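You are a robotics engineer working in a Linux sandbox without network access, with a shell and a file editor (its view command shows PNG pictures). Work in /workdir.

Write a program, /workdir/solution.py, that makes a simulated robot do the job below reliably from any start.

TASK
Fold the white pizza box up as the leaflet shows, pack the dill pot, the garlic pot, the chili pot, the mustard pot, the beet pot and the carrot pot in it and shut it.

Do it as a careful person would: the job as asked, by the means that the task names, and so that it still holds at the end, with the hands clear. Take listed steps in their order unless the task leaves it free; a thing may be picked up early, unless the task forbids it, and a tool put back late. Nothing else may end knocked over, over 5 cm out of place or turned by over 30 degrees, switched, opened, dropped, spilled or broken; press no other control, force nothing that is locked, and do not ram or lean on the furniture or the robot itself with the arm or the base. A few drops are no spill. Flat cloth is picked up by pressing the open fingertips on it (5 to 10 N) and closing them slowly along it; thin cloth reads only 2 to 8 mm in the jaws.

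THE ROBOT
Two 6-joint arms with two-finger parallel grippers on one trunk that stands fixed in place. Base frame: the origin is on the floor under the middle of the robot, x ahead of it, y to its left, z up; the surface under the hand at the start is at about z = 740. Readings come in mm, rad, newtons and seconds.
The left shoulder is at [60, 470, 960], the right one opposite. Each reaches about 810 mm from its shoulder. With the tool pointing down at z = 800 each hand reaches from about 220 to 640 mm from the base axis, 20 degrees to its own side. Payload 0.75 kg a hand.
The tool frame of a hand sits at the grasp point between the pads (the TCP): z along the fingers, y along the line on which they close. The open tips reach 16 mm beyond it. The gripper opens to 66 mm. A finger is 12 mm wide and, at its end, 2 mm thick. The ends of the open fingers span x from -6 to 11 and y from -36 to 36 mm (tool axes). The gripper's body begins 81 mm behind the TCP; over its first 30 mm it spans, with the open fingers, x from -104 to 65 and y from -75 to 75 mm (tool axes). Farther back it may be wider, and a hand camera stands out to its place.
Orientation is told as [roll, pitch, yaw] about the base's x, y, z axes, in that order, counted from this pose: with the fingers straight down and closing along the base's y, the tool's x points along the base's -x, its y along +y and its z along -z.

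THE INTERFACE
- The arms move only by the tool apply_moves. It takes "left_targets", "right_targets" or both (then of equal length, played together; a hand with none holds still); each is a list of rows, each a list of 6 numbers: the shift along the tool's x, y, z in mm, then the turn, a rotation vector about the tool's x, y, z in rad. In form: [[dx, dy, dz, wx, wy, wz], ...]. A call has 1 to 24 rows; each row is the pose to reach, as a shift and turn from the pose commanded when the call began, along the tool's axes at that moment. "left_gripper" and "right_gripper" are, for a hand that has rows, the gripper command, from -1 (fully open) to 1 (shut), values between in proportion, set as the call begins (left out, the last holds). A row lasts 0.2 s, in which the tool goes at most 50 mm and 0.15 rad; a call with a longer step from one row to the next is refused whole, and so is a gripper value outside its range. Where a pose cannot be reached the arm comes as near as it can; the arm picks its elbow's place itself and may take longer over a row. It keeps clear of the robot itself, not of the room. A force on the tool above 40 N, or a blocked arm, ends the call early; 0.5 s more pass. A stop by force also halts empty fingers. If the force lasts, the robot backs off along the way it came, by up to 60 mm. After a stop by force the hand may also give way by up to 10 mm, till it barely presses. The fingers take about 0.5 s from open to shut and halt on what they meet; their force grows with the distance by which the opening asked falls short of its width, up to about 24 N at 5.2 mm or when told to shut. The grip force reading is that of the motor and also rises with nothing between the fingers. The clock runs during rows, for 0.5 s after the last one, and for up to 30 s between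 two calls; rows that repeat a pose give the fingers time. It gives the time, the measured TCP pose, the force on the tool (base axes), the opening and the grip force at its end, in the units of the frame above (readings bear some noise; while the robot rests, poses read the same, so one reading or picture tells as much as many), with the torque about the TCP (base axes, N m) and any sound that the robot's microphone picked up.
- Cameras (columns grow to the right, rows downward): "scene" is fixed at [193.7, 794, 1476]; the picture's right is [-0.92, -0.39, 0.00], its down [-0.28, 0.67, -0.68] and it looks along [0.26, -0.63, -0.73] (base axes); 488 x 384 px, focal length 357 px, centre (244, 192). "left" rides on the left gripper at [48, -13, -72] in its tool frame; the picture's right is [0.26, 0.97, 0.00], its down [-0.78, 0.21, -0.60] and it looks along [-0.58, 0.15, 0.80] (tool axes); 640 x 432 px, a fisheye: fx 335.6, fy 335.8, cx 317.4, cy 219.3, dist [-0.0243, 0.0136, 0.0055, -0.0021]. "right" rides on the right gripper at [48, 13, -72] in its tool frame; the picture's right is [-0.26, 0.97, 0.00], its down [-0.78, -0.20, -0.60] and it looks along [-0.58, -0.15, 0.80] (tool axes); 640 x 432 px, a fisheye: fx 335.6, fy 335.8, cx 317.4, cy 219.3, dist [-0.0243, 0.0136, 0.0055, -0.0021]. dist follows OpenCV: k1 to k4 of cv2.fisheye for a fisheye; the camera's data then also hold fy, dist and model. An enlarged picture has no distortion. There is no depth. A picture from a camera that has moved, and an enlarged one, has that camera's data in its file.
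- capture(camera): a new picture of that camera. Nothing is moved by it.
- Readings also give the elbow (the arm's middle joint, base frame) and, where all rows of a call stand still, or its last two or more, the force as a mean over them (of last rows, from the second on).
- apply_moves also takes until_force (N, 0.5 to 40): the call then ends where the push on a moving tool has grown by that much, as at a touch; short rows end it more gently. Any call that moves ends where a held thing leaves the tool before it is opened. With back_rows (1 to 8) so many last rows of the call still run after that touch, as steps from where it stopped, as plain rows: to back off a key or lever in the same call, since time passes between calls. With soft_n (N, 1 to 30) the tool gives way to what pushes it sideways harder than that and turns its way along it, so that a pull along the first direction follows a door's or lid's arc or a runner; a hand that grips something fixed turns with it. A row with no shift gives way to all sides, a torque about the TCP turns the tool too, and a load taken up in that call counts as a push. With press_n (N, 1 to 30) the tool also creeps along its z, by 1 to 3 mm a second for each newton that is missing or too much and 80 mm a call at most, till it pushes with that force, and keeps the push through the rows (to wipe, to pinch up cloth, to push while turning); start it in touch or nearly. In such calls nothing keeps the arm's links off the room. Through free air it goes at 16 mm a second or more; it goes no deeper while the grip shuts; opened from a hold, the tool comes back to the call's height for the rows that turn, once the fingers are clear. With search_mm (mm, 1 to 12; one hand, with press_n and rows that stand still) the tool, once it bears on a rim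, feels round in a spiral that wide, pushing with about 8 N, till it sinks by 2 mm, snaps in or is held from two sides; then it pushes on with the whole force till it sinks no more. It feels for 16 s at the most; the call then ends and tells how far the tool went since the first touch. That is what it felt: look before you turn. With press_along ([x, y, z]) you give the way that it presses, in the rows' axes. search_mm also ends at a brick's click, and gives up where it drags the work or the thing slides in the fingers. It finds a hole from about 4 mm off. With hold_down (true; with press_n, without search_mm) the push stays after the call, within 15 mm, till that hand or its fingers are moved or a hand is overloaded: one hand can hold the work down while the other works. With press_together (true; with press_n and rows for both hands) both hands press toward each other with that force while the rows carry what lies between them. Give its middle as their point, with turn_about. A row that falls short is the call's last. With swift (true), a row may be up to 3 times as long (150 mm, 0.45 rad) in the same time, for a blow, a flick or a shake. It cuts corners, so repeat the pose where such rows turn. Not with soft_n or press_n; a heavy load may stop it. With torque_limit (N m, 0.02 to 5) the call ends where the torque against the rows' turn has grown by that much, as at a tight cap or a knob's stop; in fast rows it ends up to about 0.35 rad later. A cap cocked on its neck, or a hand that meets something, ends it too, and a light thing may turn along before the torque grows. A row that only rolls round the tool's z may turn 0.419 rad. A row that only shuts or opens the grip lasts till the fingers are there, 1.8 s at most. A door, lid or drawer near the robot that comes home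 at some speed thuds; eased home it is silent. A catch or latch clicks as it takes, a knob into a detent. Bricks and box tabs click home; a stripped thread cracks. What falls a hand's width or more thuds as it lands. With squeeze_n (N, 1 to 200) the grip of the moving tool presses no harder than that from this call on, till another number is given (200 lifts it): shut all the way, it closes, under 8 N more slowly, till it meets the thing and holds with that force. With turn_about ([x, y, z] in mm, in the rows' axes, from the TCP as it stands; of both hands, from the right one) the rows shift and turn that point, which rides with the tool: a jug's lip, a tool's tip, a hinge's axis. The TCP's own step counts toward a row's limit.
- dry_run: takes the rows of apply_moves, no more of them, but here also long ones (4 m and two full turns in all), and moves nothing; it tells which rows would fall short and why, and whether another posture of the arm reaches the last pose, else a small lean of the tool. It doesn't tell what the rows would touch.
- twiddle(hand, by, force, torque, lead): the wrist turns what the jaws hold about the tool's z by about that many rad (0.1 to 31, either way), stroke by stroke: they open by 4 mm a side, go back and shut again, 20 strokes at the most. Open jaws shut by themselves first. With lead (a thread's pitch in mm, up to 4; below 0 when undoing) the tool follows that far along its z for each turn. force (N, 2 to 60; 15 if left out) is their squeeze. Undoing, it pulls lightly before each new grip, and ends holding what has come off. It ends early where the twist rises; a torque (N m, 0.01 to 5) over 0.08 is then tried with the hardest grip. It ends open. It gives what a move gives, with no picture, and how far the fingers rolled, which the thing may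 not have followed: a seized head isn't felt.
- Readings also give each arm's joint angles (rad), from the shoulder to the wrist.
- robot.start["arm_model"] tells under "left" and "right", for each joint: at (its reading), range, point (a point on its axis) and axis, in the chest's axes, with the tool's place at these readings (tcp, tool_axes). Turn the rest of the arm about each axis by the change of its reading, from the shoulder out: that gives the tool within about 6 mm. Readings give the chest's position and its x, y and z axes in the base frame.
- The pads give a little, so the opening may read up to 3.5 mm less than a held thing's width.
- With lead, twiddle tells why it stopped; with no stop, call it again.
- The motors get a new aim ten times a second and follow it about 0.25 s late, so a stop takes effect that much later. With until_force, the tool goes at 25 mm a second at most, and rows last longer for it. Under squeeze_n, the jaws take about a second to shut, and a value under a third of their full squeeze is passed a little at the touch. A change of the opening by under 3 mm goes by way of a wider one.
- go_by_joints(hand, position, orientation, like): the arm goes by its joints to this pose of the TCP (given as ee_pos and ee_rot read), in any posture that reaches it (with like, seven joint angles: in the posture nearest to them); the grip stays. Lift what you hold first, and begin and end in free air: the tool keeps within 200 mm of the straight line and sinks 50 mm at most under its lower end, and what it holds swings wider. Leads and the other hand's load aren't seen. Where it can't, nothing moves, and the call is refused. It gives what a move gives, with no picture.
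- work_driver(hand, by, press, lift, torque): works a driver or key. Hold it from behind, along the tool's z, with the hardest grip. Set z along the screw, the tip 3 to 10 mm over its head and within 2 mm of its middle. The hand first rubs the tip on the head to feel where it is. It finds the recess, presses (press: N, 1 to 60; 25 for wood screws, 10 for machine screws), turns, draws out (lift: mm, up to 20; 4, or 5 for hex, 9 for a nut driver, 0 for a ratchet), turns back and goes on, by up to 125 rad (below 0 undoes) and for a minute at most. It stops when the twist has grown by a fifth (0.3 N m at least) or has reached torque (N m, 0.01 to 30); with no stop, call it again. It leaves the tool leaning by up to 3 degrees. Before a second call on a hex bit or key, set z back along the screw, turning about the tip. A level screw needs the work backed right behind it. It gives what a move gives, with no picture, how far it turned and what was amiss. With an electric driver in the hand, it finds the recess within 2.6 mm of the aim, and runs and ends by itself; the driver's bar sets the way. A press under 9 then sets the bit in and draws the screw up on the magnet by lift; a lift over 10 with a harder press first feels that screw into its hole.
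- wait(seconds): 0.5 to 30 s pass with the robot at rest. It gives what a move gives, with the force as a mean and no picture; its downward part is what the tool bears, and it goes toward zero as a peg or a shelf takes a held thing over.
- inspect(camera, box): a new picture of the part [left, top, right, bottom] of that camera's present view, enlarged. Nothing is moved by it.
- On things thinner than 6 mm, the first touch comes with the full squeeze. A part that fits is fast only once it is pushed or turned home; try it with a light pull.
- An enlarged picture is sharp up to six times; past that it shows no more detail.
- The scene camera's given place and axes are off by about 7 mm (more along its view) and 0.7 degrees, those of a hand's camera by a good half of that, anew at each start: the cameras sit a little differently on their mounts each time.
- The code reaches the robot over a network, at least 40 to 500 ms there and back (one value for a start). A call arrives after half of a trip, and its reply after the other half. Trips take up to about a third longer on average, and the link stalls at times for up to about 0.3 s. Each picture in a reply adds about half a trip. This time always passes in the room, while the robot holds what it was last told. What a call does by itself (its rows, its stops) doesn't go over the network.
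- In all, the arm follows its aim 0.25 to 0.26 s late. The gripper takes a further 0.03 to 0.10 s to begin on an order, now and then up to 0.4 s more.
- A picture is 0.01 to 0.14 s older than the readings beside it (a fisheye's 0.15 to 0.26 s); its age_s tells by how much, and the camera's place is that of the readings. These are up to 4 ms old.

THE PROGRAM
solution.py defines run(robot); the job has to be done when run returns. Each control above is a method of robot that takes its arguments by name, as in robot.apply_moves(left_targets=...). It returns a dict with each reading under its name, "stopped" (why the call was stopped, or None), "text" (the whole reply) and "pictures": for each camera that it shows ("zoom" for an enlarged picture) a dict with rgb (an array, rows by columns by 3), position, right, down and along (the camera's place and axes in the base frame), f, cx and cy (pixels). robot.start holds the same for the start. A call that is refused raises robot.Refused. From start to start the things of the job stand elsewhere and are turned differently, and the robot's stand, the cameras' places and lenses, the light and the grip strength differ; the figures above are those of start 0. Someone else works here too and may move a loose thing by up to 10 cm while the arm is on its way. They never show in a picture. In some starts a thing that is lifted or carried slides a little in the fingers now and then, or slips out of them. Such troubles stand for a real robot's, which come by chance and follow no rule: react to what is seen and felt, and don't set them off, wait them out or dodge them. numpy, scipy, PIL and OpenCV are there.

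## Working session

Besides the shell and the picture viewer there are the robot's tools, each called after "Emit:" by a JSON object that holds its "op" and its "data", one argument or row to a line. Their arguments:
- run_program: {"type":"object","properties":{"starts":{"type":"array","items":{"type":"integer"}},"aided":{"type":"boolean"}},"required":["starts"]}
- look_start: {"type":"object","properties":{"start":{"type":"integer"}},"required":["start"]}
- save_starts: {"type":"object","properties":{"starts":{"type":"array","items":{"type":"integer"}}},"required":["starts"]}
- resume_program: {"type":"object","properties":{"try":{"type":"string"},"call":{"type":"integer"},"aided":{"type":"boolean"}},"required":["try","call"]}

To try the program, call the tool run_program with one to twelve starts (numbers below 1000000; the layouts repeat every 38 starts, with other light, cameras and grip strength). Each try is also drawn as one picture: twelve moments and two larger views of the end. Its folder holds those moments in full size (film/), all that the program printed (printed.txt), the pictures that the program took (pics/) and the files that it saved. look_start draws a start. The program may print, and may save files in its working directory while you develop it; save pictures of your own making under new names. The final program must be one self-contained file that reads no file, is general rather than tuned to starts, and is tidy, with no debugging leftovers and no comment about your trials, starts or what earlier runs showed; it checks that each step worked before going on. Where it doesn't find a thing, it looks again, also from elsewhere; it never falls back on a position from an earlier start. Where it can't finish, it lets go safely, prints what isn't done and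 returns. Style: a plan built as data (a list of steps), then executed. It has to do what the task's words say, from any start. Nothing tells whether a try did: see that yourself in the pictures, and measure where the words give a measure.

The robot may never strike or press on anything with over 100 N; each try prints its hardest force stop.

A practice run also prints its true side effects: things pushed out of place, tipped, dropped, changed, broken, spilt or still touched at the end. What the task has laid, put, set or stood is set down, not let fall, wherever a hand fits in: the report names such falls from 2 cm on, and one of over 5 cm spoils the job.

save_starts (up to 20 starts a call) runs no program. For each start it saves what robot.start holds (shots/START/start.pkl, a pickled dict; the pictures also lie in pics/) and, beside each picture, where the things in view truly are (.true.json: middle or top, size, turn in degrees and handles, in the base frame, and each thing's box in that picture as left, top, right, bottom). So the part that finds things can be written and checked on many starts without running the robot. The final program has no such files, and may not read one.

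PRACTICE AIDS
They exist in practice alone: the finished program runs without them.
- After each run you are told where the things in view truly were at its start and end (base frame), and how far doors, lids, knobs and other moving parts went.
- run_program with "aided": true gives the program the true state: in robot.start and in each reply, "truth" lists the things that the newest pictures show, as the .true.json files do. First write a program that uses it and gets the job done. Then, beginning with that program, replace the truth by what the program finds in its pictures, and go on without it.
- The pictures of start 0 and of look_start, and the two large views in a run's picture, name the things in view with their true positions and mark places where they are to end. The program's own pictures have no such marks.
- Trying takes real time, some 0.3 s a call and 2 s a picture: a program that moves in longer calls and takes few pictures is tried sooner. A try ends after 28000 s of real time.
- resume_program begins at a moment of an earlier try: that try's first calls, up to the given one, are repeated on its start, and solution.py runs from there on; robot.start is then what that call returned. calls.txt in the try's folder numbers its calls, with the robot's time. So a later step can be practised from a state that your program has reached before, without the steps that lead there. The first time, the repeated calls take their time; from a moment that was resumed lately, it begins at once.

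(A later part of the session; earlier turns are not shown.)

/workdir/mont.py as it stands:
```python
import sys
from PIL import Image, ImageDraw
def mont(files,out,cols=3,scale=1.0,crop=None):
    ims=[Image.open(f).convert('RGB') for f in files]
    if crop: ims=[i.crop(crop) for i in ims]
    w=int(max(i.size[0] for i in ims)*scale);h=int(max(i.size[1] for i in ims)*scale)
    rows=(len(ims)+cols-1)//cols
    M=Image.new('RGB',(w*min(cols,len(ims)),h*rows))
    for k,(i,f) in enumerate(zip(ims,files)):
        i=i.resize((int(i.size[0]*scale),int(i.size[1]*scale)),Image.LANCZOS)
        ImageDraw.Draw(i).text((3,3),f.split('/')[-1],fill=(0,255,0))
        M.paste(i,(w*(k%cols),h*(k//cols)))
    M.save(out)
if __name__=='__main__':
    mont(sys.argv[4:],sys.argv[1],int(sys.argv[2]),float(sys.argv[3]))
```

```bash
cd /workdir; for s in 15 53; do echo "=== $s"; grep -v TXT runs/050_start$s/out.txt | grep -E "^(rv|cal|box|Trace|Runt|  File)" | cut -c1-220| head -30;  grep -A42 -m1 "ready" runs/050_start$s/log.txt | cut -c1-150; done
```

```text
=== 15
cal left [0.38, -0.02, 0.53, -2.72, -0.09, 1.17, 3.57, -0.7, 1.71, 0.55, -0.11, -0.04, -1.21, 3.08, -1.65, 1.22] tips [ 0.6 -0.8  1.5 -0.5] px 0.21
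box [393.8 239.1 738.3] -9.781473882373692 5
rv 0 283 284
rv 0 277 280
rv 2 242 245
rv 0 247 250
cal right [-0.65, -0.01, 0.17, 2.36, 0.28, -1.72, 1.59, -7.77, 4.26, -0.01, 0.26, 0.1, -0.5, -0.36, -0.33, -0.45] tips [ 0.9 -0.7  0.4 -0.7] px 0.15
box [394.0, 224.0, 741.0] -1.0 0 ls=75 lfe=79 rs=73 rfe=79 lbe=85 rbe=78
box [404.0, 248.0, 741.0] -4.0 0 fw=56 wt=2 ls=73 lfe=80 iw=73 rs=74 rfe=80 lbe=84 rbe=77
box [397.0, 250.0, 741.0] -4.0 0 fw=53 wt=1 ls=82 lfe=82 iw=73 rs=84 rfe=82 lbe=84 rbe=77
box [408.0, 289.0, 742.0] -4.0 0 fw=56 ls=78 lfe=80 iw=52 rs=79 rfe=80 lbe=84 rbe=77
box [401.0, 273.0, 741.0] -5.0 0 fw=49 ls=82 lfe=80 iw=52 rs=83 rfe=81 lbe=84 rbe=77
box [397.0, 332.0, 742.0] -3.0 0 fw=46 wt=2 ls=82 lfe=80 iw=68 rs=82 rfe=80 lbe=84 rbe=77
box [407.0, 241.0, 741.0] -3.0 0 fw=47 wt=1 ls=82 lfe=80 iw=67 rs=82 rfe=80 lbe=84 rbe=77
box [409.0, 331.0, 742.0] -3.0 0 fw=46 wt=1 ls=80 lfe=80 iw=68 rs=80 rfe=80 lbe=84 rbe=77
804 ready: A 19 -0 74 B 66 0 78 ph 4 w 47/0 F -1 -0 -2 | 53 1 73 82 82 82 84 | 0 0 0 
805 roll: A 8 -2 67 B 55 -2 70 ph 4 w 47/0 F 3 3 -0 | 56 1 86 82 83 82 83 | 0 0 0 
806 roll: A -1 -2 61 B 46 -2 64 ph 4 w 47/0 F 2 3 -0 | 61 2 99 83 84 81 83 | -0 -0 0 
807 roll: A -10 -1 58 B 37 -2 62 ph 4 w 47/0 F 2 2 1 | 68 3 102 86 85 81 82 | -1 0 0 
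808 roll: A -21 -1 56 B 26 -2 59 ph 4 w 47/0 F 3 2 1 | 77 3 101 95 87 82 82 | -2 1 0 
809 roll: A -30 -1 53 B 16 -1 57 ph 4 w 47/0 F 3 3 1 | 82 4 102 88 88 81 82 | -3 1 0 
810 roll: A -39 -0 51 B 7 -1 54 ph 4 w 47/0 F 4 2 0 | 83 4 103 88 88 82 82 | -4 1 0 
811 roll: A -46 -0 47 B 1 -1 51 ph 4 w 47/0 F 2 3 1 | 85 4 104 90 89 82 82 | -5 1 0 
812 roll: A -51 -1 41 B -5 -1 45 ph 4 w 47/1 F 1 0 1 | 77 2 93 87 87 82 82 | -18 1 0 
814 pinch: A -49 -2 35 B -12 -2 35 ph -0 w 37/0 F -1 -3 0 | 60 1 81 84 83 82 82 | -38 1 0 
815 pinch: A -49 -4 24 B -15 -5 24 ph -0 w 34/1 F 2 1 2 | 62 1 81 84 84 82 82 | -39 1 0 
816 pinch: A -49 -7 16 B -17 -7 16 ph -0 w 32/0 F 2 -0 1 | 62 1 81 84 84 82 81 | -40 1 0 
817 pinch: A -54 -7 11 B -14 -8 11 ph -1 w 40/0 F 0 -2 1 | 57 -0 74 82 82 81 81 | -41 1 -0 
818 pinch: A -46 -8 9 B -22 -8 8 ph -1 w 25/1 F -0 -0 1 | 60 -1 67 82 82 80 81 | -46 1 -0 
820 pinch: A -40 0 11 B -27 0 11 ph -0 w 13/5 F -1 0 -1 | 71 -3 51 85 85 79 79 | -41 8 0 
821 pinch: A -39 2 12 B -28 2 12 ph -0 w 11/2 F -2 -0 0 | 74 -1 42 86 86 79 79 | -39 9 0 
822 full: A -35 2 12 B -32 2 12 ph -0 w 3/30 F -0 1 0 | 84 -6 27 88 88 79 79 | -35 9 0 
824 open: A -45 4 18 B -11 4 18 ph -0 w 34/0 F 0 -0 -1 | 59 -0 52 81 81 79 79 | -38 9 0 
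825 off: A -45 2 94 B -11 2 94 ph -0 w 34/0 F 0 0 -1 | 56 -0 52 80 80 78 79 | -40 9 0 
site left side left -1 0 1.78
837 plant: A -26 3 3 B 40 3 5 ph 2 w 66/0 F 0 0 7 | 78 | 0 -0 0 
840 closed: A -16 3 3 B 5 3 7 ph 10 w 22/0 F 8 -2 16 | 92 | 3 -0 -1 
844 left: A -25 2 80 B 31 2 84 ph 4 w 56/0 F 0 -0 -2 | 82 | -5 -1 -0 
site right side left 1 10 2.10
853 plant: A -21 -2 3 B 45 -2 6 ph 2 w 66/0 F 2 -1 17 | 79 | 0 0 0 
856 closed: A -19 -1 4 B 2 -1 7 ph 9 w 22/0 F 7 -2 9 | 88 | -5 1 -1 
860 left: A -23 -2 76 B 33 -2 80 ph 4 w 56/0 F 1 -0 -3 | 84 | -14 0 -1 
site left side left -1 0 3.77
868 plant: A -0 -1 3 B 20 -1 4 ph 3 w 20/1 F -1 -3 13 | 82 | 0 0 0 
870 shifted: A 90 15 78 B 110 15 79 ph 3 w 20/0 F 0 -0 -2 | 82 | 19 4 0 
site front wall left -1 0 4.28
879 ready: A 36 0 79 B 85 1 83 ph 4 w 49/0 F 0 1 -2 | 49 -0 55 80 81 82 83 | 0 0 0 
880 roll: A 24 -2 70 B 73 -2 73 ph 4 w 49/0 F 2 3 -0 | 50 1 68 80 81 82 83 | 0 0 0 
881 roll: A 14 -0 61 B 63 -0 65 ph 4 w 49/0 F 2 3 -0 | 54 2 77 81 82 81 82 | -8 1 0 
882 roll: A 5 -1 56 B 54 -1 60 ph 4 w 49/0 F 3 3 0 | 56 2 73 82 82 81 82 | -22 0 0 
883 roll: A -1 -2 57 B 48 -2 60 ph 4 w 48/0 F 3 3 3 | 62 2 77 83 84 80 82 | -23 0 -0 
884 roll: A -9 -2 56 B 40 -3 60 ph 4 w 49/0 F 4 1 5 | 68 4 92 84 85 80 81 | -23 0 -0 
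885 roll: A -12 -1 56 B 36 -2 60 ph 5 w 48/0 F 5 0 16 | 70 5 98 85 85 80 81 | -23 0 -0 
886 roll: A -12 -2 56 B 35 -2 60 ph 5 w 48/0 F 6 -1 18 | 70 5 98 85 85 80 81 | -24 0 -0 
887 roll: A -12 -1 56 B 35 -2 61 ph 6 w 48/0 F 7 -0 22 | 70 5 99 85 85 80 81 | -24 0 -0 
889 pinch: A -4 -3 37 B 34 -4 37 ph -0 w 38/0 F 0 -3 3 | 32 3 87 80 80 82 82 | -51 -1 -0 
890 pinch: A -6 -5 26 B 30 -5 26 ph -0 w 35/0 F 4 0 6 | 30 2 82 80 80 82 82 | -57 -4 2 
891 pinch: A -4 -6 19 B 30 -7 19 ph -0 w 34/0 F 5 2 5 | 26 2 86 80 80 82 82 | -59 -5 2 
=== 53
cal left [0.35, 0.14, 0.56, -2.71, -0.19, 0.89, -4.14, -3.4, 0.18, 0.34, -0.19, -0.19, -0.34, 2.71, -2.11, 1.09] tips [ 0.9  0.2  0.5 -0.4] px 0.19
box [394.7 237.7 737.9] -9.90512016450987 5
rv 0 268 272
rv 0 262 264
rv 2 229 232
rv 0 223 224
cal right [-0.72, -0.08, 0.27, 2.38, 0.22, -1.54, 0.23, -1.1, -7.69, 0.3, -0.0, 0.37, -0.5, -0.2, -0.22, -0.55] tips [ 1.  -0.8  0.3 -1.4] px 0.20
box [391.0, 226.0, 741.0] -8.0 0 lfe=75 ls=78 rfe=79 rs=72 lbe=83 rbe=78
box [409.0, 247.0, 742.0] -9.0 0 lfe=77 fw=57 ls=72 wt=1 iw=74 rfe=80 rs=72 lbe=82 rbe=78
box [404.0, 233.0, 741.0] -10.0 0 lfe=82 fw=53 ls=83 wt=1 iw=74 rfe=80 rs=80 lbe=82 rbe=77
box [319.0, 169.0, 742.0] 74.0 0 lfe=84 fw=57 ls=84 wt=27 iw=83 rfe=82 rs=82 lbe=82 rbe=77
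box [390.0, 205.0, 742.0] 74.0 0 lfe=83 fw=56 ls=84 wt=27 iw=83 rfe=82 rs=81 lbe=82 rbe=77
box [380.0, 206.0, 742.0] 74.0 0 lfe=84 fw=57 ls=84 wt=27 iw=83 rfe=83 rs=82 lbe=82 rbe=77
box [395.0, 210.0, 742.0] 74.0 0 lfe=83 fw=56 ls=84 wt=27 iw=83 rfe=82 rs=82 lbe=82 rbe=77
box [400.0, 207.0, 743.0] 74.0 1 lfe=84 fw=57 ls=84 wt=27 iw=83 rfe=83 rs=82 lbe=82 rbe=77
833 ready: A 19 -0 73 B 66 0 76 ph 4 w 47/0 F 1 1 -1 | 53 1 74 82 80 83 80 | 0 0 0 
834 roll: A 12 -2 66 B 58 -2 70 ph 4 w 47/0 F 3 3 -1 | 55 1 83 83 81 83 80 | 0 0 0 
835 roll: A 2 -1 61 B 48 -2 64 ph 4 w 46/0 F 3 3 -1 | 57 2 97 83 81 83 80 | -3 2 0 
836 roll: A -7 -1 59 B 39 -2 62 ph 4 w 46/0 F 3 1 -0 | 64 2 101 84 84 82 79 | -3 2 0 
837 roll: A -16 -1 58 B 31 -1 61 ph 5 w 46/0 F 3 4 3 | 72 2 100 86 94 82 79 | -4 2 0 
838 roll: A -26 -1 55 B 20 -1 58 ph 4 w 46/0 F 2 2 1 | 81 3 100 88 100 82 81 | -4 2 1 
839 roll: A -35 -1 52 B 12 -1 56 ph 5 w 46/0 F 2 2 2 | 86 3 101 89 92 82 81 | -5 2 1 
840 roll: A -44 2 48 B 3 1 52 ph 4 w 47/0 F 2 3 -0 | 86 3 104 89 89 82 82 | -6 3 0 
841 roll: A -48 0 44 B -2 -0 47 ph 4 w 46/0 F 0 1 3 | 87 4 108 89 89 82 82 | -6 3 1 
843 pinch: A -46 -0 36 B -10 -0 36 ph -0 w 36/0 F -2 -2 4 | 90 7 114 90 90 83 83 | -10 2 0 
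844 pinch: A -44 0 33 B -9 0 33 ph -0 w 34/2 F -1 -0 14 | 90 12 116 90 90 83 83 | -10 2 0 
845 pinch: A -43 -0 25 B -10 -0 25 ph -0 w 33/6 F 2 1 14 | 90 20 118 90 90 85 85 | -10 2 0 
847 pinch: A -41 -3 19 B -14 -3 19 ph 0 w 27/2 F 1 3 -1 | 90 24 126 90 90 86 86 | -14 -0 -0 
848 pinch: A -39 -4 14 B -15 -4 14 ph 0 w 23/15 F 0 -2 8 | 90 30 127 90 90 87 87 | -15 -0 -0 
849 pinch: A -33 -4 13 B -17 -4 14 ph 0 w 16/10 F 3 -1 7 | 90 43 124 90 90 87 87 | -17 -1 -0 
850 pinch: A -31 -4 12 B -20 -4 12 ph 0 w 11/10 F 1 -0 2 | 91 53 123 90 90 88 87 | -20 -0 0 
851 full: A -30 -4 12 B -22 -4 12 ph 0 w 8/23 F 0 -1 3 | 91 58 121 90 90 88 88 | -22 -1 -0 
853 open: A -43 -2 17 B -9 -2 17 ph -0 w 34/2 F 1 1 -3 | 87 32 110 89 89 87 87 | -9 -0 -0 1
854 off: A -41 -2 93 B -6 -2 93 ph 0 w 35/4 F 0 1 -3 | 87 32 109 89 89 87 87 | -4 -1 0 6
861 top: A -4 -16 52 B -4 15 52 ph 0 w 30/1 F -0 2 1 | 87 32 109 89 89 88 88 | -2 15 82 8
862 off: A -2 -14 89 B -2 16 89 ph 0 w 30/1 F -0 -0 -2 | 79 28 92 88 88 87 87 | -3 20 84 15
site left side left -1 -18 0.03
871 plant: A 2 -1 5 B 22 -1 7 ph 3 w 20/0 F -1 0 4 | 84 | 0 0 0 
873 shifted: A 72 57 83 B 92 57 84 ph 3 w 20/0 F 1 -1 -2 | 84 | 59 54 1 
site front wall left 1 0 2.48
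883 ready: A 0 2 61 B 49 2 64 ph 4 w 49/0 F 1 -0 -1 | 56 27 83 83 82 84 81 | -0 -0 -0 
884 roll: A -10 2 56 B 39 2 60 ph 4 w 49/0 F 5 -1 2 | 64 27 83 85 92 83 82 | -0 -0 -0 
885 roll: A -23 1 56 B 26 2 59 ph 4 w 49/0 F 4 0 0 | 68 27 83 86 97 83 82 | -5 -1 -0 
886 roll: A -32 2 55 B 17 2 59 ph 4 w 49/0 F 4 -1 0 | 70 26 82 86 98 83 82 | -9 -0 -0 
887 roll: A -42 2 54 B 7 3 57 ph 4 w 49/0 F 4 -1 0 | 72 26 82 87 101 83 83 | -12 -0 0 
888 roll: A -53 -0 51 B -4 -0 54 ph 4 w 49/0 F 3 -1 -1 | 57 26 82 83 83 83 81 | -14 -0 0 
889 roll: A -59 1 50 B -10 1 54 ph 5 w 49/1 F 4 -1 1 | 59 27 82 84 86 83 81 | -16 1 0 
890 roll: A -65 2 49 B -16 2 54 ph 6 w 49/1 F 4 -1 4 | 65 27 82 85 94 83 81 | -17 1 0 
891 roll: A -65 1 49 B -16 2 54 ph 6 w 50/2 F 2 -0 14 | 65 27 82 85 93 83 82 | -17 1 0 
893 pinch: A -54 1 50 B -16 1 52 ph 2 w 39/0 F -2 4 19 | 69 30 85 87 97 86 87 | -16 1 0 5
894 pinch: A -48 1 49 B -12 1 51 ph 3 w 37/1 F 0 2 27 | 68 31 85 87 96 86 88 | -15 1 0 9
895 full: A -30 1 49 B -30 1 49 ph 3 w 0/25 F 4 1 28 | 72 34 89 90 95 90 92 | -23 1 1 
897 open: A -44 -1 52 B -10 -1 52 ph 0 w 34/0 F -4 2 0 | 62 28 87 86 86 86 86 | -10 -2 -0 1
898 off: A -44 1 127 B -10 1 127 ph -0 w 34/0 F 0 0 -1 | 57 27 83 84 83 84 82 | -10 -2 -0 
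site left side left 1 0 0.98
909 plant: A -0 -0 3 B 20 -0 4 ph 3 w 20/0 F -1 -0 9 | 84 | 0 0 0 
911 shifted: A 24 14 80 B 44 14 81 ph 3 w 20/0 F -0 -0 -1 | 84 | 14 8 0 
site front wall left 1 0 2.43
```

```bash
cd /workdir && for s in 3 33; do echo "=== $s"; grep -v TXT runs/050_start$s/out.txt | grep -E "^(cal|box|Trace|Runt|  File)" | cut -c1-200| head -12;  grep -A19 -m1 "ready" runs/050_start$s/log.txt | cut -c1-150; done; echo; tail -22 runs/050_start12/log.txt | cut -c1-140; tail -12 runs/050_start12/out.txt | cut -c1-160; ls runs/050_start53/pics | tail -30
```

```text
=== 3
cal left [0.54, 0.39, 0.12, -3.68, -1.43, -3.02, 1.08, -5.68, -8.26, 0.03, 0.22, 0.22, 5.63, 4.86, -2.94, 1.02] tips [ 0.6 -0.5  0.6 -0.4] px 0.14
box [394.6 242.9 737.1] -15.978352964093691 5
cal right [0.21, 1.7, -2.46, -1.52, 1.5, -1.21, -2.5, 3.0, -4.34, -0.19, -0.0, -0.06, -0.91, -0.94, -0.62, -0.64] tips [ 1.4 -1.6  0.1 -1.4] px 0.47
box [388.0, 229.0, 741.0] -15.0 0 lfe=79 rfe=80 ls=78 lbe=83 rs=72 rbe=78
box [401.0, 245.0, 742.0] -15.0 0 iw=65 wt=2 lfe=81 fw=54 rfe=82 ls=70 lbe=82 rs=70 rbe=77
box [402.0, 225.0, 741.0] -15.0 0 iw=65 wt=1 lfe=81 fw=50 rfe=82 ls=83 lbe=82 rs=81 rbe=77
box [416.0, 259.0, 742.0] -14.0 0 iw=48 lfe=82 fw=53 rfe=82 ls=80 lbe=82 rs=79 rbe=77
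box [397.0, 222.0, 741.0] -16.0 0 iw=49 lfe=81 fw=50 rfe=82 ls=80 lbe=82 rs=81 rbe=77
box [422.0, 309.0, 741.0] -16.0 0 iw=64 wt=2 lfe=81 fw=45 rfe=82 ls=80 lbe=82 rs=81 rbe=77
box [412.0, 257.0, 741.0] -16.0 0 iw=63 wt=1 lfe=81 fw=45 rfe=82 ls=80 lbe=82 rs=81 rbe=77
box [437.0, 344.0, 742.0] -17.0 0 iw=64 wt=1 lfe=81 fw=44 rfe=82 ls=80 lbe=82 rs=81 rbe=77
753 ready: A 23 -1 77 B 75 -1 81 ph 4 w 51/0 F 2 5 -1 | 50 1 65 81 82 83 81 | 0 0 0 
754 roll: A 12 -3 70 B 63 -3 73 ph 4 w 51/0 F 3 4 -1 | 54 1 78 82 82 82 81 | 0 0 0 
755 roll: A 4 -2 62 B 55 -2 65 ph 4 w 51/0 F 2 3 1 | 57 3 95 82 82 82 81 | -1 1 0 
756 roll: A -5 -2 57 B 46 -3 61 ph 4 w 51/0 F 4 4 2 | 63 4 103 84 85 82 81 | -2 1 0 
757 roll: A -14 -2 56 B 37 -3 60 ph 4 w 51/0 F 4 3 2 | 72 4 102 90 96 81 81 | -2 1 0 
758 roll: A -23 -2 54 B 28 -2 58 ph 4 w 51/0 F 3 2 1 | 81 4 101 95 105 83 83 | -2 1 0 
759 roll: A -35 -0 50 B 15 -1 53 ph 4 w 51/0 F 3 3 -0 | 85 4 103 89 89 83 82 | -4 2 0 
760 roll: A -43 -0 46 B 7 -1 49 ph 4 w 51/0 F 2 3 2 | 86 4 105 89 89 83 82 | -4 2 0 
761 roll: A -47 -0 41 B 4 -1 44 ph 4 w 51/0 F 1 -0 2 | 63 1 80 84 84 83 82 | -22 3 0 
763 pinch: A -49 -0 34 B -8 -0 34 ph -1 w 41/0 F -1 -3 1 | 55 1 77 82 82 83 81 | -38 3 0 
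764 pinch: A -49 -4 23 B -11 -5 23 ph -1 w 38/0 F -1 1 2 | 54 1 77 82 82 83 81 | -42 2 0 
765 pinch: A -49 -6 15 B -14 -7 14 ph -1 w 36/0 F -0 -0 1 | 54 1 77 82 82 83 81 | -43 2 -0 
766 pinch: A -45 -7 10 B -18 -8 9 ph -1 w 27/0 F -1 -0 1 | 54 1 77 82 82 83 81 | -47 2 0 
767 pinch: A -43 -5 9 B -19 -6 9 ph -1 w 23/3 F -1 -1 8 | 57 1 75 83 82 82 81 | -46 3 0 
770 pinch: A -38 -2 10 B -22 -2 10 ph -0 w 16/2 F 0 -1 -0 | 67 -1 57 84 84 81 80 | -39 6 0 
771 pinch: A -33 -2 11 B -23 -2 11 ph -0 w 10/4 F -0 1 -1 | 75 -3 43 86 86 80 79 | -34 6 1 
772 full: A -29 0 12 B -26 0 12 ph 0 w 3/7 F 0 1 -1 | 84 -5 27 88 88 80 79 | -29 8 1 
774 open: A -43 0 15 B -8 -0 15 ph -0 w 35/0 F 1 1 -3 | 59 -0 48 82 83 80 79 | -34 7 1 
775 off: A -42 -1 92 B -7 -0 92 ph 0 w 35/0 F 0 -0 -2 | 53 -0 48 82 82 80 79 | -37 6 0 
site right side left 1 10 1.72
=== 33
cal left [0.12, 0.02, 0.05, -0.25, -1.72, 0.73, -0.1, -3.11, -5.53, 0.49, 0.09, -0.19, 4.13, -1.98, -0.87, 0.42] tips [ 0.3 -0.3  1.4 -0.4] px 0.18
box [436.1 260.  739.1] -1.5830056836652355 5
cal right [-0.53, -0.35, 0.59, 0.79, -0.93, -3.28, -0.86, 2.8, 3.15, -0.09, 0.24, 0.16, -0.14, 0.02, -0.19, -0.21] tips [ 0.7 -0.1  0.  -0.4] px 0.12
box [413.0, 239.0, 742.0] 2.0 0 lfe=78 ls=76 lbe=85 rs=72 rbe=79 rfe=78
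box [422.0, 274.0, 742.0] 3.0 0 lfe=80 ls=72 fw=54 wt=9 iw=64 lbe=83 rs=73 rbe=78 rfe=80
box [421.0, 255.0, 742.0] 2.0 0 lfe=80 ls=82 fw=50 wt=9 iw=65 lbe=83 rs=82 rbe=78 rfe=80
box [424.0, 298.0, 742.0] 3.0 0 lfe=80 ls=79 fw=54 wt=7 iw=43 lbe=83 rs=79 rbe=78 rfe=80
box [420.0, 254.0, 742.0] 2.0 0 lfe=80 ls=82 fw=49 wt=7 iw=44 lbe=83 rs=82 rbe=78 rfe=80
box [412.0, 331.0, 742.0] 1.0 0 lfe=79 ls=80 fw=48 wt=9 iw=59 lbe=83 rs=81 rbe=78 rfe=80
box [416.0, 300.0, 742.0] 1.0 0 lfe=79 ls=80 fw=45 wt=8 iw=54 lbe=83 rs=81 rbe=78 rfe=80
box [408.0, 331.0, 746.0] 1.0 3 lfe=80 ls=78 fw=53 wt=9 iw=59 lbe=83 rs=78 rbe=78 rfe=80
790 ready: A 20 2 76 B 69 2 79 ph 4 w 49/0 F -0 0 -2 | 50 9 65 80 80 82 82 | 0 0 0 
791 roll: A 9 -1 68 B 58 -1 72 ph 4 w 49/0 F 4 4 -1 | 52 9 80 81 81 81 81 | -0 0 -0 
792 roll: A -1 -1 60 B 48 -1 63 ph 4 w 49/0 F 4 4 -0 | 57 10 96 82 82 81 81 | -0 0 -0 
793 roll: A -9 -1 59 B 39 -1 62 ph 4 w 49/0 F 3 3 1 | 64 10 96 88 88 80 80 | -1 0 0 
794 roll: A -19 -1 57 B 30 -2 60 ph 4 w 49/0 F 4 3 2 | 73 10 95 100 99 81 81 | -1 0 0 
795 roll: A -28 -2 55 B 20 -2 58 ph 4 w 48/0 F 4 3 2 | 81 11 94 108 108 83 83 | -2 -1 -0 
796 roll: A -40 -1 51 B 9 -1 54 ph 4 w 49/0 F 3 2 0 | 82 11 98 88 88 82 82 | -4 -0 0 
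797 roll: A -48 0 47 B 1 0 51 ph 4 w 49/0 F 2 2 -0 | 61 9 80 84 84 82 82 | -24 -0 0 
798 roll: A -53 -0 42 B -4 -0 46 ph 4 w 49/0 F 1 1 1 | 52 9 79 81 81 82 82 | -35 -0 -0 
800 pinch: A -53 -3 34 B -13 -3 34 ph 0 w 39/1 F -0 -2 3 | 36 8 79 80 80 82 82 | -56 -2 -0 
801 pinch: A -55 -4 22 B -19 -4 22 ph -1 w 36/0 F 0 -0 1 | 41 8 79 80 80 82 82 | -63 -3 -0 
802 pinch: A -56 -6 14 B -22 -6 13 ph -1 w 34/0 F 0 0 1 | 41 8 79 80 80 82 82 | -63 -3 -0 
804 pinch: A -49 -3 14 B -23 -3 14 ph -0 w 27/0 F 1 -0 -1 | 46 9 69 80 80 82 82 | -58 -2 0 
805 pinch: A -46 -2 16 B -23 -2 16 ph 0 w 23/7 F -5 -5 16 | 48 10 69 80 80 81 82 | -56 -1 1 
806 pinch: A -45 1 17 B -26 1 17 ph 0 w 19/17 F -6 -6 22 | 55 12 58 81 81 80 81 | -53 1 1 
807 pinch: A -42 4 18 B -30 4 19 ph 0 w 12/15 F -7 -6 18 | 67 8 42 84 84 79 80 | -46 4 1 
808 full: A -37 6 19 B -34 6 19 ph 1 w 3/24 F -5 -4 17 | 84 2 20 88 88 79 79 | -37 6 1 
810 open: A -49 4 16 B -15 4 16 ph -0 w 34/0 F -2 -2 -1 | 58 7 43 81 81 79 79 | -40 5 0 
811 off: A -48 5 98 B -15 5 99 ph 0 w 34/0 F -1 1 -2 | 54 7 43 80 80 79 79 | -42 5 1 
site left side left -1 0 2.15

588 ear: A -16 -26 3 B -10 -30 4 ph 6 w 6/0 F 6 1 20 | 112 78 | -2 2 0 
594 left: A -23 -23 79 B 33 -30 82 ph 3 w 56/0 F -0 0 -3 | 65 78 | -9 5 0 
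site left back ear left 1 0 2.76
603 plant: A -22 -25 3 B 41 -7 5 ph 1 w 66/0 F 2 1 16 | 65 78 | 0 0 0 
605 ear: A -12 -24 3 B 25 -22 6 ph 4 w 37/0 F 11 4 30 | 72 78 | 9 1 -1 
607 ear: A -12 -25 3 B 15 -27 6 ph 5 w 28/0 F 10 3 25 | 86 78 | 10 -0 -1 
609 ear: A -12 -26 3 B 4 -31 5 ph 6 w 17/0 F 11 4 23 | 105 77 | 9 -1 -1 
611 ear: A -14 -27 3 B -10 -30 4 ph 6 w 5/0 F 7 2 20 | 116 77 | 2 2 0 
619 left: A -22 -23 79 B 33 -30 82 ph 3 w 56/0 F 0 -0 -2 | 68 77 | -6 5 0 
site left back ear left 1 0 3.05
628 plant: A -41 -29 3 B 25 -27 5 ph 2 w 66/0 F 2 1 16 | 68 77 | 0 0 0 
630 ear: A -32 -29 3 B 10 -34 5 ph 3 w 42/0 F 8 2 28 | 91 76 | 8 0 -0 
632 ear: A -30 -30 3 B -2 -36 5 ph 5 w 28/0 F 11 4 26 | 112 76 | 9 -0 -0 
634 ear: A -29 -30 3 B -12 -34 5 ph 7 w 18/0 F 10 3 24 | 129 76 | 10 -1 -0 
636 ear: A -31 -30 3 B -19 -31 4 ph 6 w 12/3 F 10 1 21 | 139 76 | 9 -1 0 
642 left: A -39 -27 78 B 16 -25 81 ph 3 w 56/0 F -0 0 -3 | 83 76 | -1 2 1 
site left side left -1 0 1.49
653 plant: A -0 0 3 B 19 0 4 ph 3 w 20/1 F -1 1 15 | 76 | 0 0 0 
655 shifted: A -19 19 77 B 1 19 77 ph 2 w 20/0 F -0 -0 -2 | 76 | -11 13 1 
site wall top left 1 0 0.63
665 plant: A -13 -1 2 B 52 -2 -1 ph -3 w 66/0 F 1 1 14 | 0 -0 | 0 0 0 
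668 squeeze: A -13 -2 2 B 46 -2 -1 ph -3 w 58/16 F 10 2 21 | 1 -0 | -2 -0 -0 
  File "/workdir/ops.py", line 53, in press
    r=s.a.go(way,load=(-s.d*Z-s.lat*s.u+pull,TIP+[0,-s.sg*s.a.opening()/2,0]),stiff=mode,**kw)
  File "/workdir/core.py", line 174, in go
    r=s.b.send({s.h:s.rows(way,step,ang,push,joint,stiff,load)},{s.h:grip},**kw)
                    ~~~~~~^^^^^^^^^^^^^^^^^^^^^^^^^^^^^^^^^^^^
  File "/workdir/core.py", line 153, in rows
    qs+=[s.solve(p+(pp-p)*i/k,R@rv(w*i/k)) for i in range(1,k+1)]
         ~~~~~~~^^^^^^^^^^^^^^^^^^^^^^^^^^
  File "/workdir/core.py", line 142, in solve
    if (q>QHI-.005).any() or (q<QLO).any(): raise RuntimeError(f'{s.h} limit {p} {np.degrees(q)}')
                                            ^^^^^^^^^^^^^^^^^^^^^^^^^^^^^^^^^^^^^^^^^^^^^^^^^^^^^^
RuntimeError: left limit [446.9  84.7 769.8] [  38.6   39.7   98.1   63.3   19.2 -177.3]
038_right.json
038_right.png
1001_left.json
1001_left.png
289_left.json
289_left.png
702_left.json
702_left.png
889_left.json
889_left.png
902_zoom.json
902_zoom.png
913_zoom.json
913_zoom.png
926_left.json
926_left.png
937_left.json
937_left.png
953_zoom.json
953_zoom.png
957_zoom.json
957_zoom.png
962_left.json
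962_left.png
977_left.json
977_left.png
992_zoom.json
992_zoom.png
996_zoom.json
996_zoom.png
```

```bash
cd /workdir && grep -c . runs/050_start12/log.txt; grep -E "site|left:|released|shifted" runs/050_start12/log.txt | cut -c1-120 | head -90; grep TXT runs/050_start53/out.txt | cut -c1-140 | tail -20
```

```text
173
site left side left -1 0 2.59
43 shifted: A 0 32 79 B 20 33 80 ph 3 w 20/0 F -0 0 -2 | 0 | 1 26 2 
site left side left -1 0 2.09
61 released: A -5 1 60 B 60 2 60 ph 0 w 66/0 F -1 2 -1 | 2 | -8 2 -0 
78 released: A -0 0 59 B 66 0 59 ph -0 w 66/0 F -1 1 -1 | 9 | -9 -2 0 
96 released: A 4 0 59 B 70 1 59 ph -0 w 66/0 F -1 3 -2 | 30 | -4 -1 -0 
142 left: A -41 -1 79 B 24 -1 88 ph 8 w 66/0 F 0 -1 -2 | 82 | -6 -0 0 
site left side left -1 0 3.01
151 shifted: A 1 -26 79 B 21 -26 80 ph 3 w 20/0 F -0 -0 -1 | 82 | 0 -22 -1 
site right side left 1 0 1.88
169 released: A -8 -1 56 B 58 -0 56 ph -0 w 66/0 F -4 2 -0 | 8 | -8 -2 1 
189 released: A -1 1 57 B 64 0 57 ph 0 w 66/0 F -3 3 1 | 29 | -8 1 2 
235 left: A -40 0 78 B 25 -0 87 ph 8 w 66/0 F 0 1 -2 | 77 | -29 3 -1 
site left side left -1 0 2.14
245 shifted: A -3 57 79 B 17 57 80 ph 3 w 20/0 F -0 0 -3 | 81 | 2 20 1 
267 left: A -41 0 79 B 24 -0 88 ph 8 w 66/0 F 0 0 -2 | 80 | -20 1 -1 
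site left side left -1 0 2.12
279 shifted: A -4 57 79 B 16 57 80 ph 3 w 20/0 F -0 -0 -2 | 81 | 1 7 1 
site right front ear left 1 0 2.60
305 left: A 8 -47 79 B 61 -32 82 ph 3 w 56/0 F -0 0 -2 | 46 80 | -4 1 -0 
site right front ear left -1 0 2.76
330 left: A -24 -22 79 B 31 -29 81 ph 3 w 56/0 F 1 1 -1 | 73 72 | -1 -1 -0 
site right front ear left -1 0 3.14
352 left: A -44 -24 83 B 12 -21 86 ph 3 w 56/0 F -0 0 -2 | 77 76 | -32 8 8 
site right front ear left -1 0 3.43
376 left: A -42 -25 81 B 15 -22 84 ph 3 w 56/0 F 1 0 -2 | 79 76 | -13 3 4 
site left side left -1 0 1.61
387 shifted: A 39 48 80 B 60 48 81 ph 3 w 21/0 F -1 0 -3 | 81 | 26 33 2 
site left front ear left -1 0 3.24
415 left: A 6 51 78 B 59 35 81 ph 3 w 56/0 F 1 1 -2 | 45 82 | -6 -1 -0 
site left front ear left -1 0 3.70
440 left: A -24 25 80 B 32 31 83 ph 3 w 56/0 F 1 -0 -3 | 73 78 | -6 -4 -0 
site left front ear left -1 0 3.61
464 left: A -41 28 81 B 15 26 84 ph 3 w 56/0 F 0 0 -1 | 80 77 | -7 -2 -1 
site left side left -1 0 1.68
475 shifted: A 30 18 80 B 50 18 81 ph 3 w 20/0 F 0 0 -2 | 77 | 21 13 1 
site right back ear left 1 0 3.28
497 left: A 8 48 80 B 61 32 83 ph 3 w 56/0 F -1 -0 -2 | 44 81 | -4 -2 0 
site right back ear left 1 0 3.86
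522 left: A -22 24 79 B 33 30 82 ph 3 w 56/0 F 0 -0 -2 | 76 72 | -2 0 0 
site right back ear left 1 0 3.98
545 left: A -39 26 78 B 17 24 81 ph 3 w 56/0 F 1 -1 -2 | 84 73 | -5 -3 -3 
site left back ear left -1 0 1.87
572 left: A 9 -48 80 B 62 -33 83 ph 3 w 56/0 F 0 -1 -2 | 43 83 | -4 -0 0 
site left back ear left 1 0 2.70
594 left: A -23 -23 79 B 33 -30 82 ph 3 w 56/0 F -0 0 -3 | 65 78 | -9 5 0 
site left back ear left 1 0 2.76
619 left: A -22 -23 79 B 33 -30 82 ph 3 w 56/0 F 0 -0 -2 | 68 77 | -6 5 0 
site left back ear left 1 0 3.05
642 left: A -39 -27 78 B 16 -25 81 ph 3 w 56/0 F -0 0 -3 | 83 76 | -1 2 1 
site left side left -1 0 1.49
655 shifted: A -19 19 77 B 1 19 77 ph 2 w 20/0 F -0 -0 -2 | 76 | -11 13 1 
site wall top left 1 0 0.63
   TXT 67 stopped in row 1 (left hand): the held thing left the tool; 
   TXT 158 stopped in row 3 (left hand): the force on the tool passed its limit at 40 N ; 
   TXT 358 stopped in row 1 (left hand): the force on the tool passed its limit at 40 N ; 
   TXT 410 stopped in row 2 (left hand): the force on the tool passed its limit at 40 N ; 
   TXT 437 stopped in row 2 (left hand): the force on the tool passed its limit at 41 N ; 
   TXT 460 stopped in row 2 (left hand): the force on the tool passed its limit at 40 N ; 
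   TXT 483 stopped in row 1 (left hand): the force on the tool passed its limit at 40 N ; 
   TXT 639 stopped in row 1 (left hand): the force on the tool passed its limit at 40 N ; 
   TXT 769 stopped in row 2 (left hand): the held thing left the tool; 
   TXT 846 stopped in row 2 (left hand): the held thing left the tool; 
   TXT 855 stopped in row 3 (left hand): the held thing left the tool; 
```

```bash
cd /workdir && python mont.py v/a.png 2 1 runs/050_start53/pics/902_zoom.png runs/050_start53/pics/913_zoom.png runs/050_start53/shot_rolled.png runs/050_start15/shot_front.png
```

```text
(no output)
```

View /workdir/v/a.png

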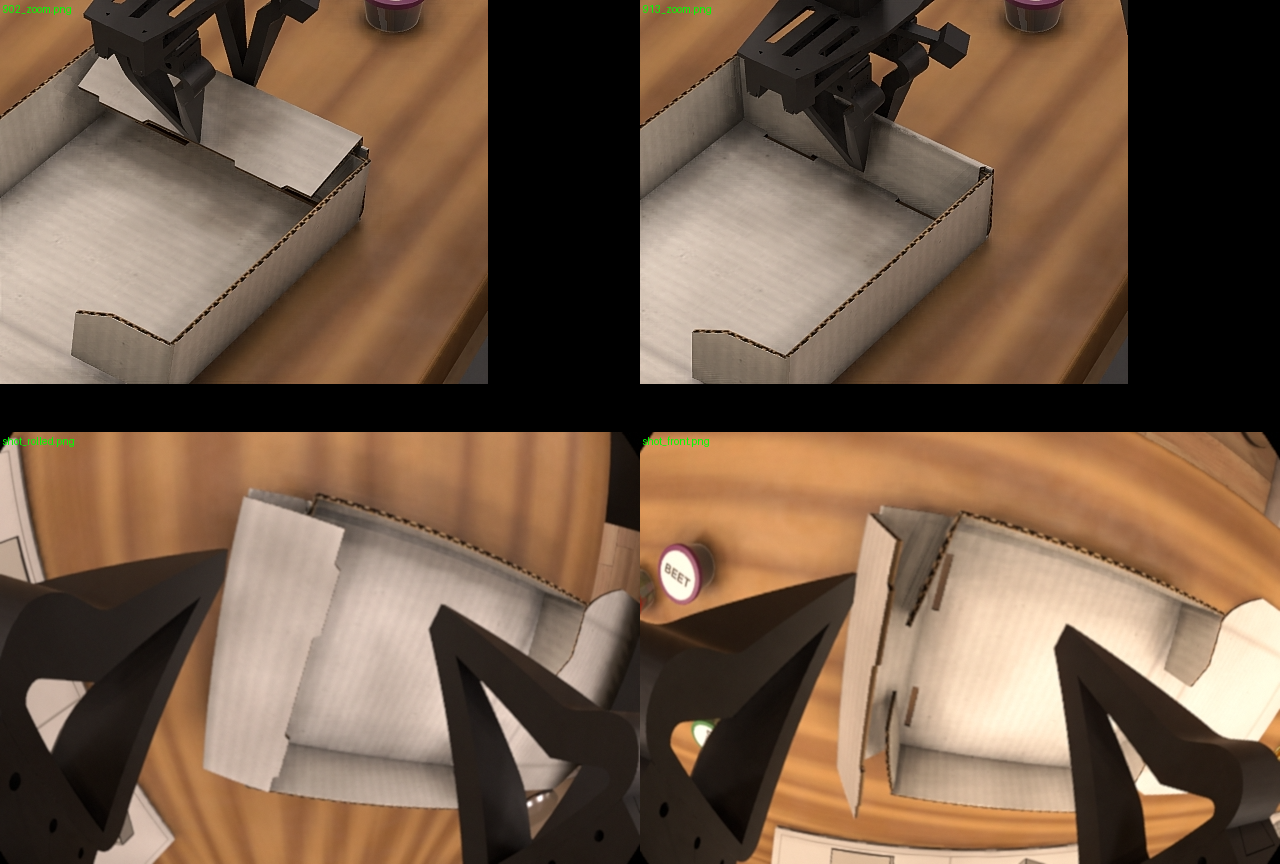

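```bash
cd /workdir && cat lay.py | head -30; python lay.py | cut -c1-170
```

```text
import json,glob,numpy as np
def load(s):
    T={}
    for f in sorted(glob.glob(f'/workdir/shots/{s}/pics/*.true.json')+glob.glob(f'/workdir/shots/{s}/*.true.json')):
        d=json.load(open(f)); d=d if isinstance(d,list) else d.get('things',d)
        for t in d: T[t['name'].replace('white pizza box','').strip() or 'box']=t
    return T
if __name__=='__main__':
    from core import *
    for s in range(38):
        T=load(s); b=T['box']; c=np.array(b['centre']); Q=Rz(b['yaw'])
        P=[np.array(t['centre']) for k,t in T.items() if k.endswith(' pot') and t['size'][0]==42]
        dL=[np.hypot(*(p-SH['left'])[:2]) for p in P]; dR=[np.hypot(*(p-SH['right'])[:2]) for p in P]
        print(s,c[:2],b['yaw'],'far %.0f'%max(np.minimum(dL,dR)),' '.join('(%.0f,%.0f)'%tuple((Q.T@(p-c))[:2]) for p in sorted(P,key=lambda p:-(Q.T@(p-c))[1])[:4]),'gap %.0f'%min(np.linalg.norm(p-q) for p in P for q in P if p is not q))
0 [423. 197.] 7.0 far 635 (-164,-178) (73,-245) (-28,-246) (-102,-281) gap 81
1 [365.  83.] -9.0 far 596 (202,-199) (54,-248) (278,-259) (184,-275) gap 78
2 [450. 200.] 12.0 far 681 (60,-240) (-212,-291) (-138,-293) (-46,-299) gap 74
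3 [389. 238.] -17.0 far 621 (174,-220) (-28,-243) (47,-299) (243,-328) gap 90
4 [418. 157.] 16.0 far 636 (-84,-259) (13,-267) (-179,-269) (101,-352) gap 96
5 [485. 162.] 7.0 far 640 (-197,-30) (-220,-190) (-153,-224) (53,-251) gap 75
6 [400. 231.] 30.0 far 658 (-146,-186) (-100,-247) (-3,-258) (-236,-261) gap 77
7 [500. 340.] 33.0 far 691 (-237,-139) (-189,-253) (-37,-287) (-305,-288) gap 85
8 [442. 126.] -26.0 far 608 (156,-161) (275,-211) (72,-214) (-23,-245) gap 94
9 [453. 257.] 24.0 far 679 (-226,-143) (-314,-265) (-119,-274) (-4,-309) gap 76
10 [359. 170.] -20.0 far 576 (173,-226) (59,-282) (239,-290) (373,-325) gap 80
11 [379. 112.] -3.0 far 669 (241,-190) (42,-225) (44,-316) (204,-321) gap 71
12 [378. 223.] 3.0 far 659 (152,-211) (76,-230) (-59,-263) (36,-321) gap 78
13 [459. 187.] -32.0 far 622 (181,-170) (250,-253) (148,-259) (78,-306) gap 84
14 [450.  65.] 10.0 far 632 (-193,-96) (-197,-177) (110,-227) (-66,-258) gap 73
15 [395. 236.] -11.0 far 639 (166,-229) (23,-257) (61,-322) (167,-330) gap 75
16 [429. 230.] 14.0 far 672 (-202,-201) (52,-250) (-124,-279) (13,-375) gap 100
17 [477. 135.] -1.0 far 672 (-131,-212) (180,-285) (66,-286) (-80,-343) gap 104
18 [403. 110.] 30.0 far 651 (-226,-196) (-150,-232) (-63,-258) (64,-304) gap 84
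19 [447. 289.] 35.0 far 694 (-195,-133) (-328,-166) (-254,-183) (41,-240) gap 76
20 [349. 233.] 2.0 far 682 (178,-124) (209,-254) (121,-333) (-16,-390) gap 89
21 [452. 306.] 37.0 far 673 (-220,-61) (-223,-163) (-141,-219) (-266,-224) gap 74
22 [478. 139.] -7.0 far 580 (-135,-199) (-52,-245) (61,-254) (131,-317) gap 82
23 [423. 140.] -11.0 far 705 (256,-167) (-60,-219) (302,-245) (86,-254) gap 79
24 [409. 153.] -5.0 far 655 (166,-183) (94,-256) (188,-327) (97,-332) gap 76
25 [362.  46.] -24.0 far 702 (389,-60) (303,-131) (209,-169) (125,-217) gap 86
26 [407. 150.] 10.0 far 696 (-111,-175) (-136,-237) (184,-263) (73,-297) gap 66
27 [420. 114.] 22.0 far 636 (-188,-129) (-134,-231) (-48,-247) (-228,-260) gap 74
28 [468. 277.] 24.0 far 675 (-202,-177) (-100,-227) (-32,-258) (-141,-290) gap 75
29 [448. 229.] 29.0 far 652 (-257,-206) (-56,-262) (-279,-287) (-199,-298) gap 80
30 [517. 211.] -8.0 far 638 (-84,-234) (76,-282) (-81,-340) (12,-352) gap 92
31 [412.  81.] 13.0 far 674 (-134,-232) (163,-274) (-84,-321) (-180,-327) gap 72
32 [431. 189.] 25.0 far 639 (-198,-197) (-238,-279) (6,-290) (-168,-311) gap 77
33 [432. 262.] -2.0 far 674 (135,-240) (-83,-249) (-0,-330) (-78,-340) gap 78
34 [464. 158.] -7.0 far 605 (-143,-268) (128,-270) (-50,-348) (102,-363) gap 79
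35 [482. 101.] -6.0 far 604 (-146,-190) (52,-232) (-49,-278) (151,-300) gap 83
36 [353. 254.] -3.0 far 679 (208,-77) (39,-277) (174,-287) (286,-328) gap 98
37 [418. 246.] -25.0 far 631 (204,-51) (82,-245) (-30,-261) (193,-282) gap 84
```

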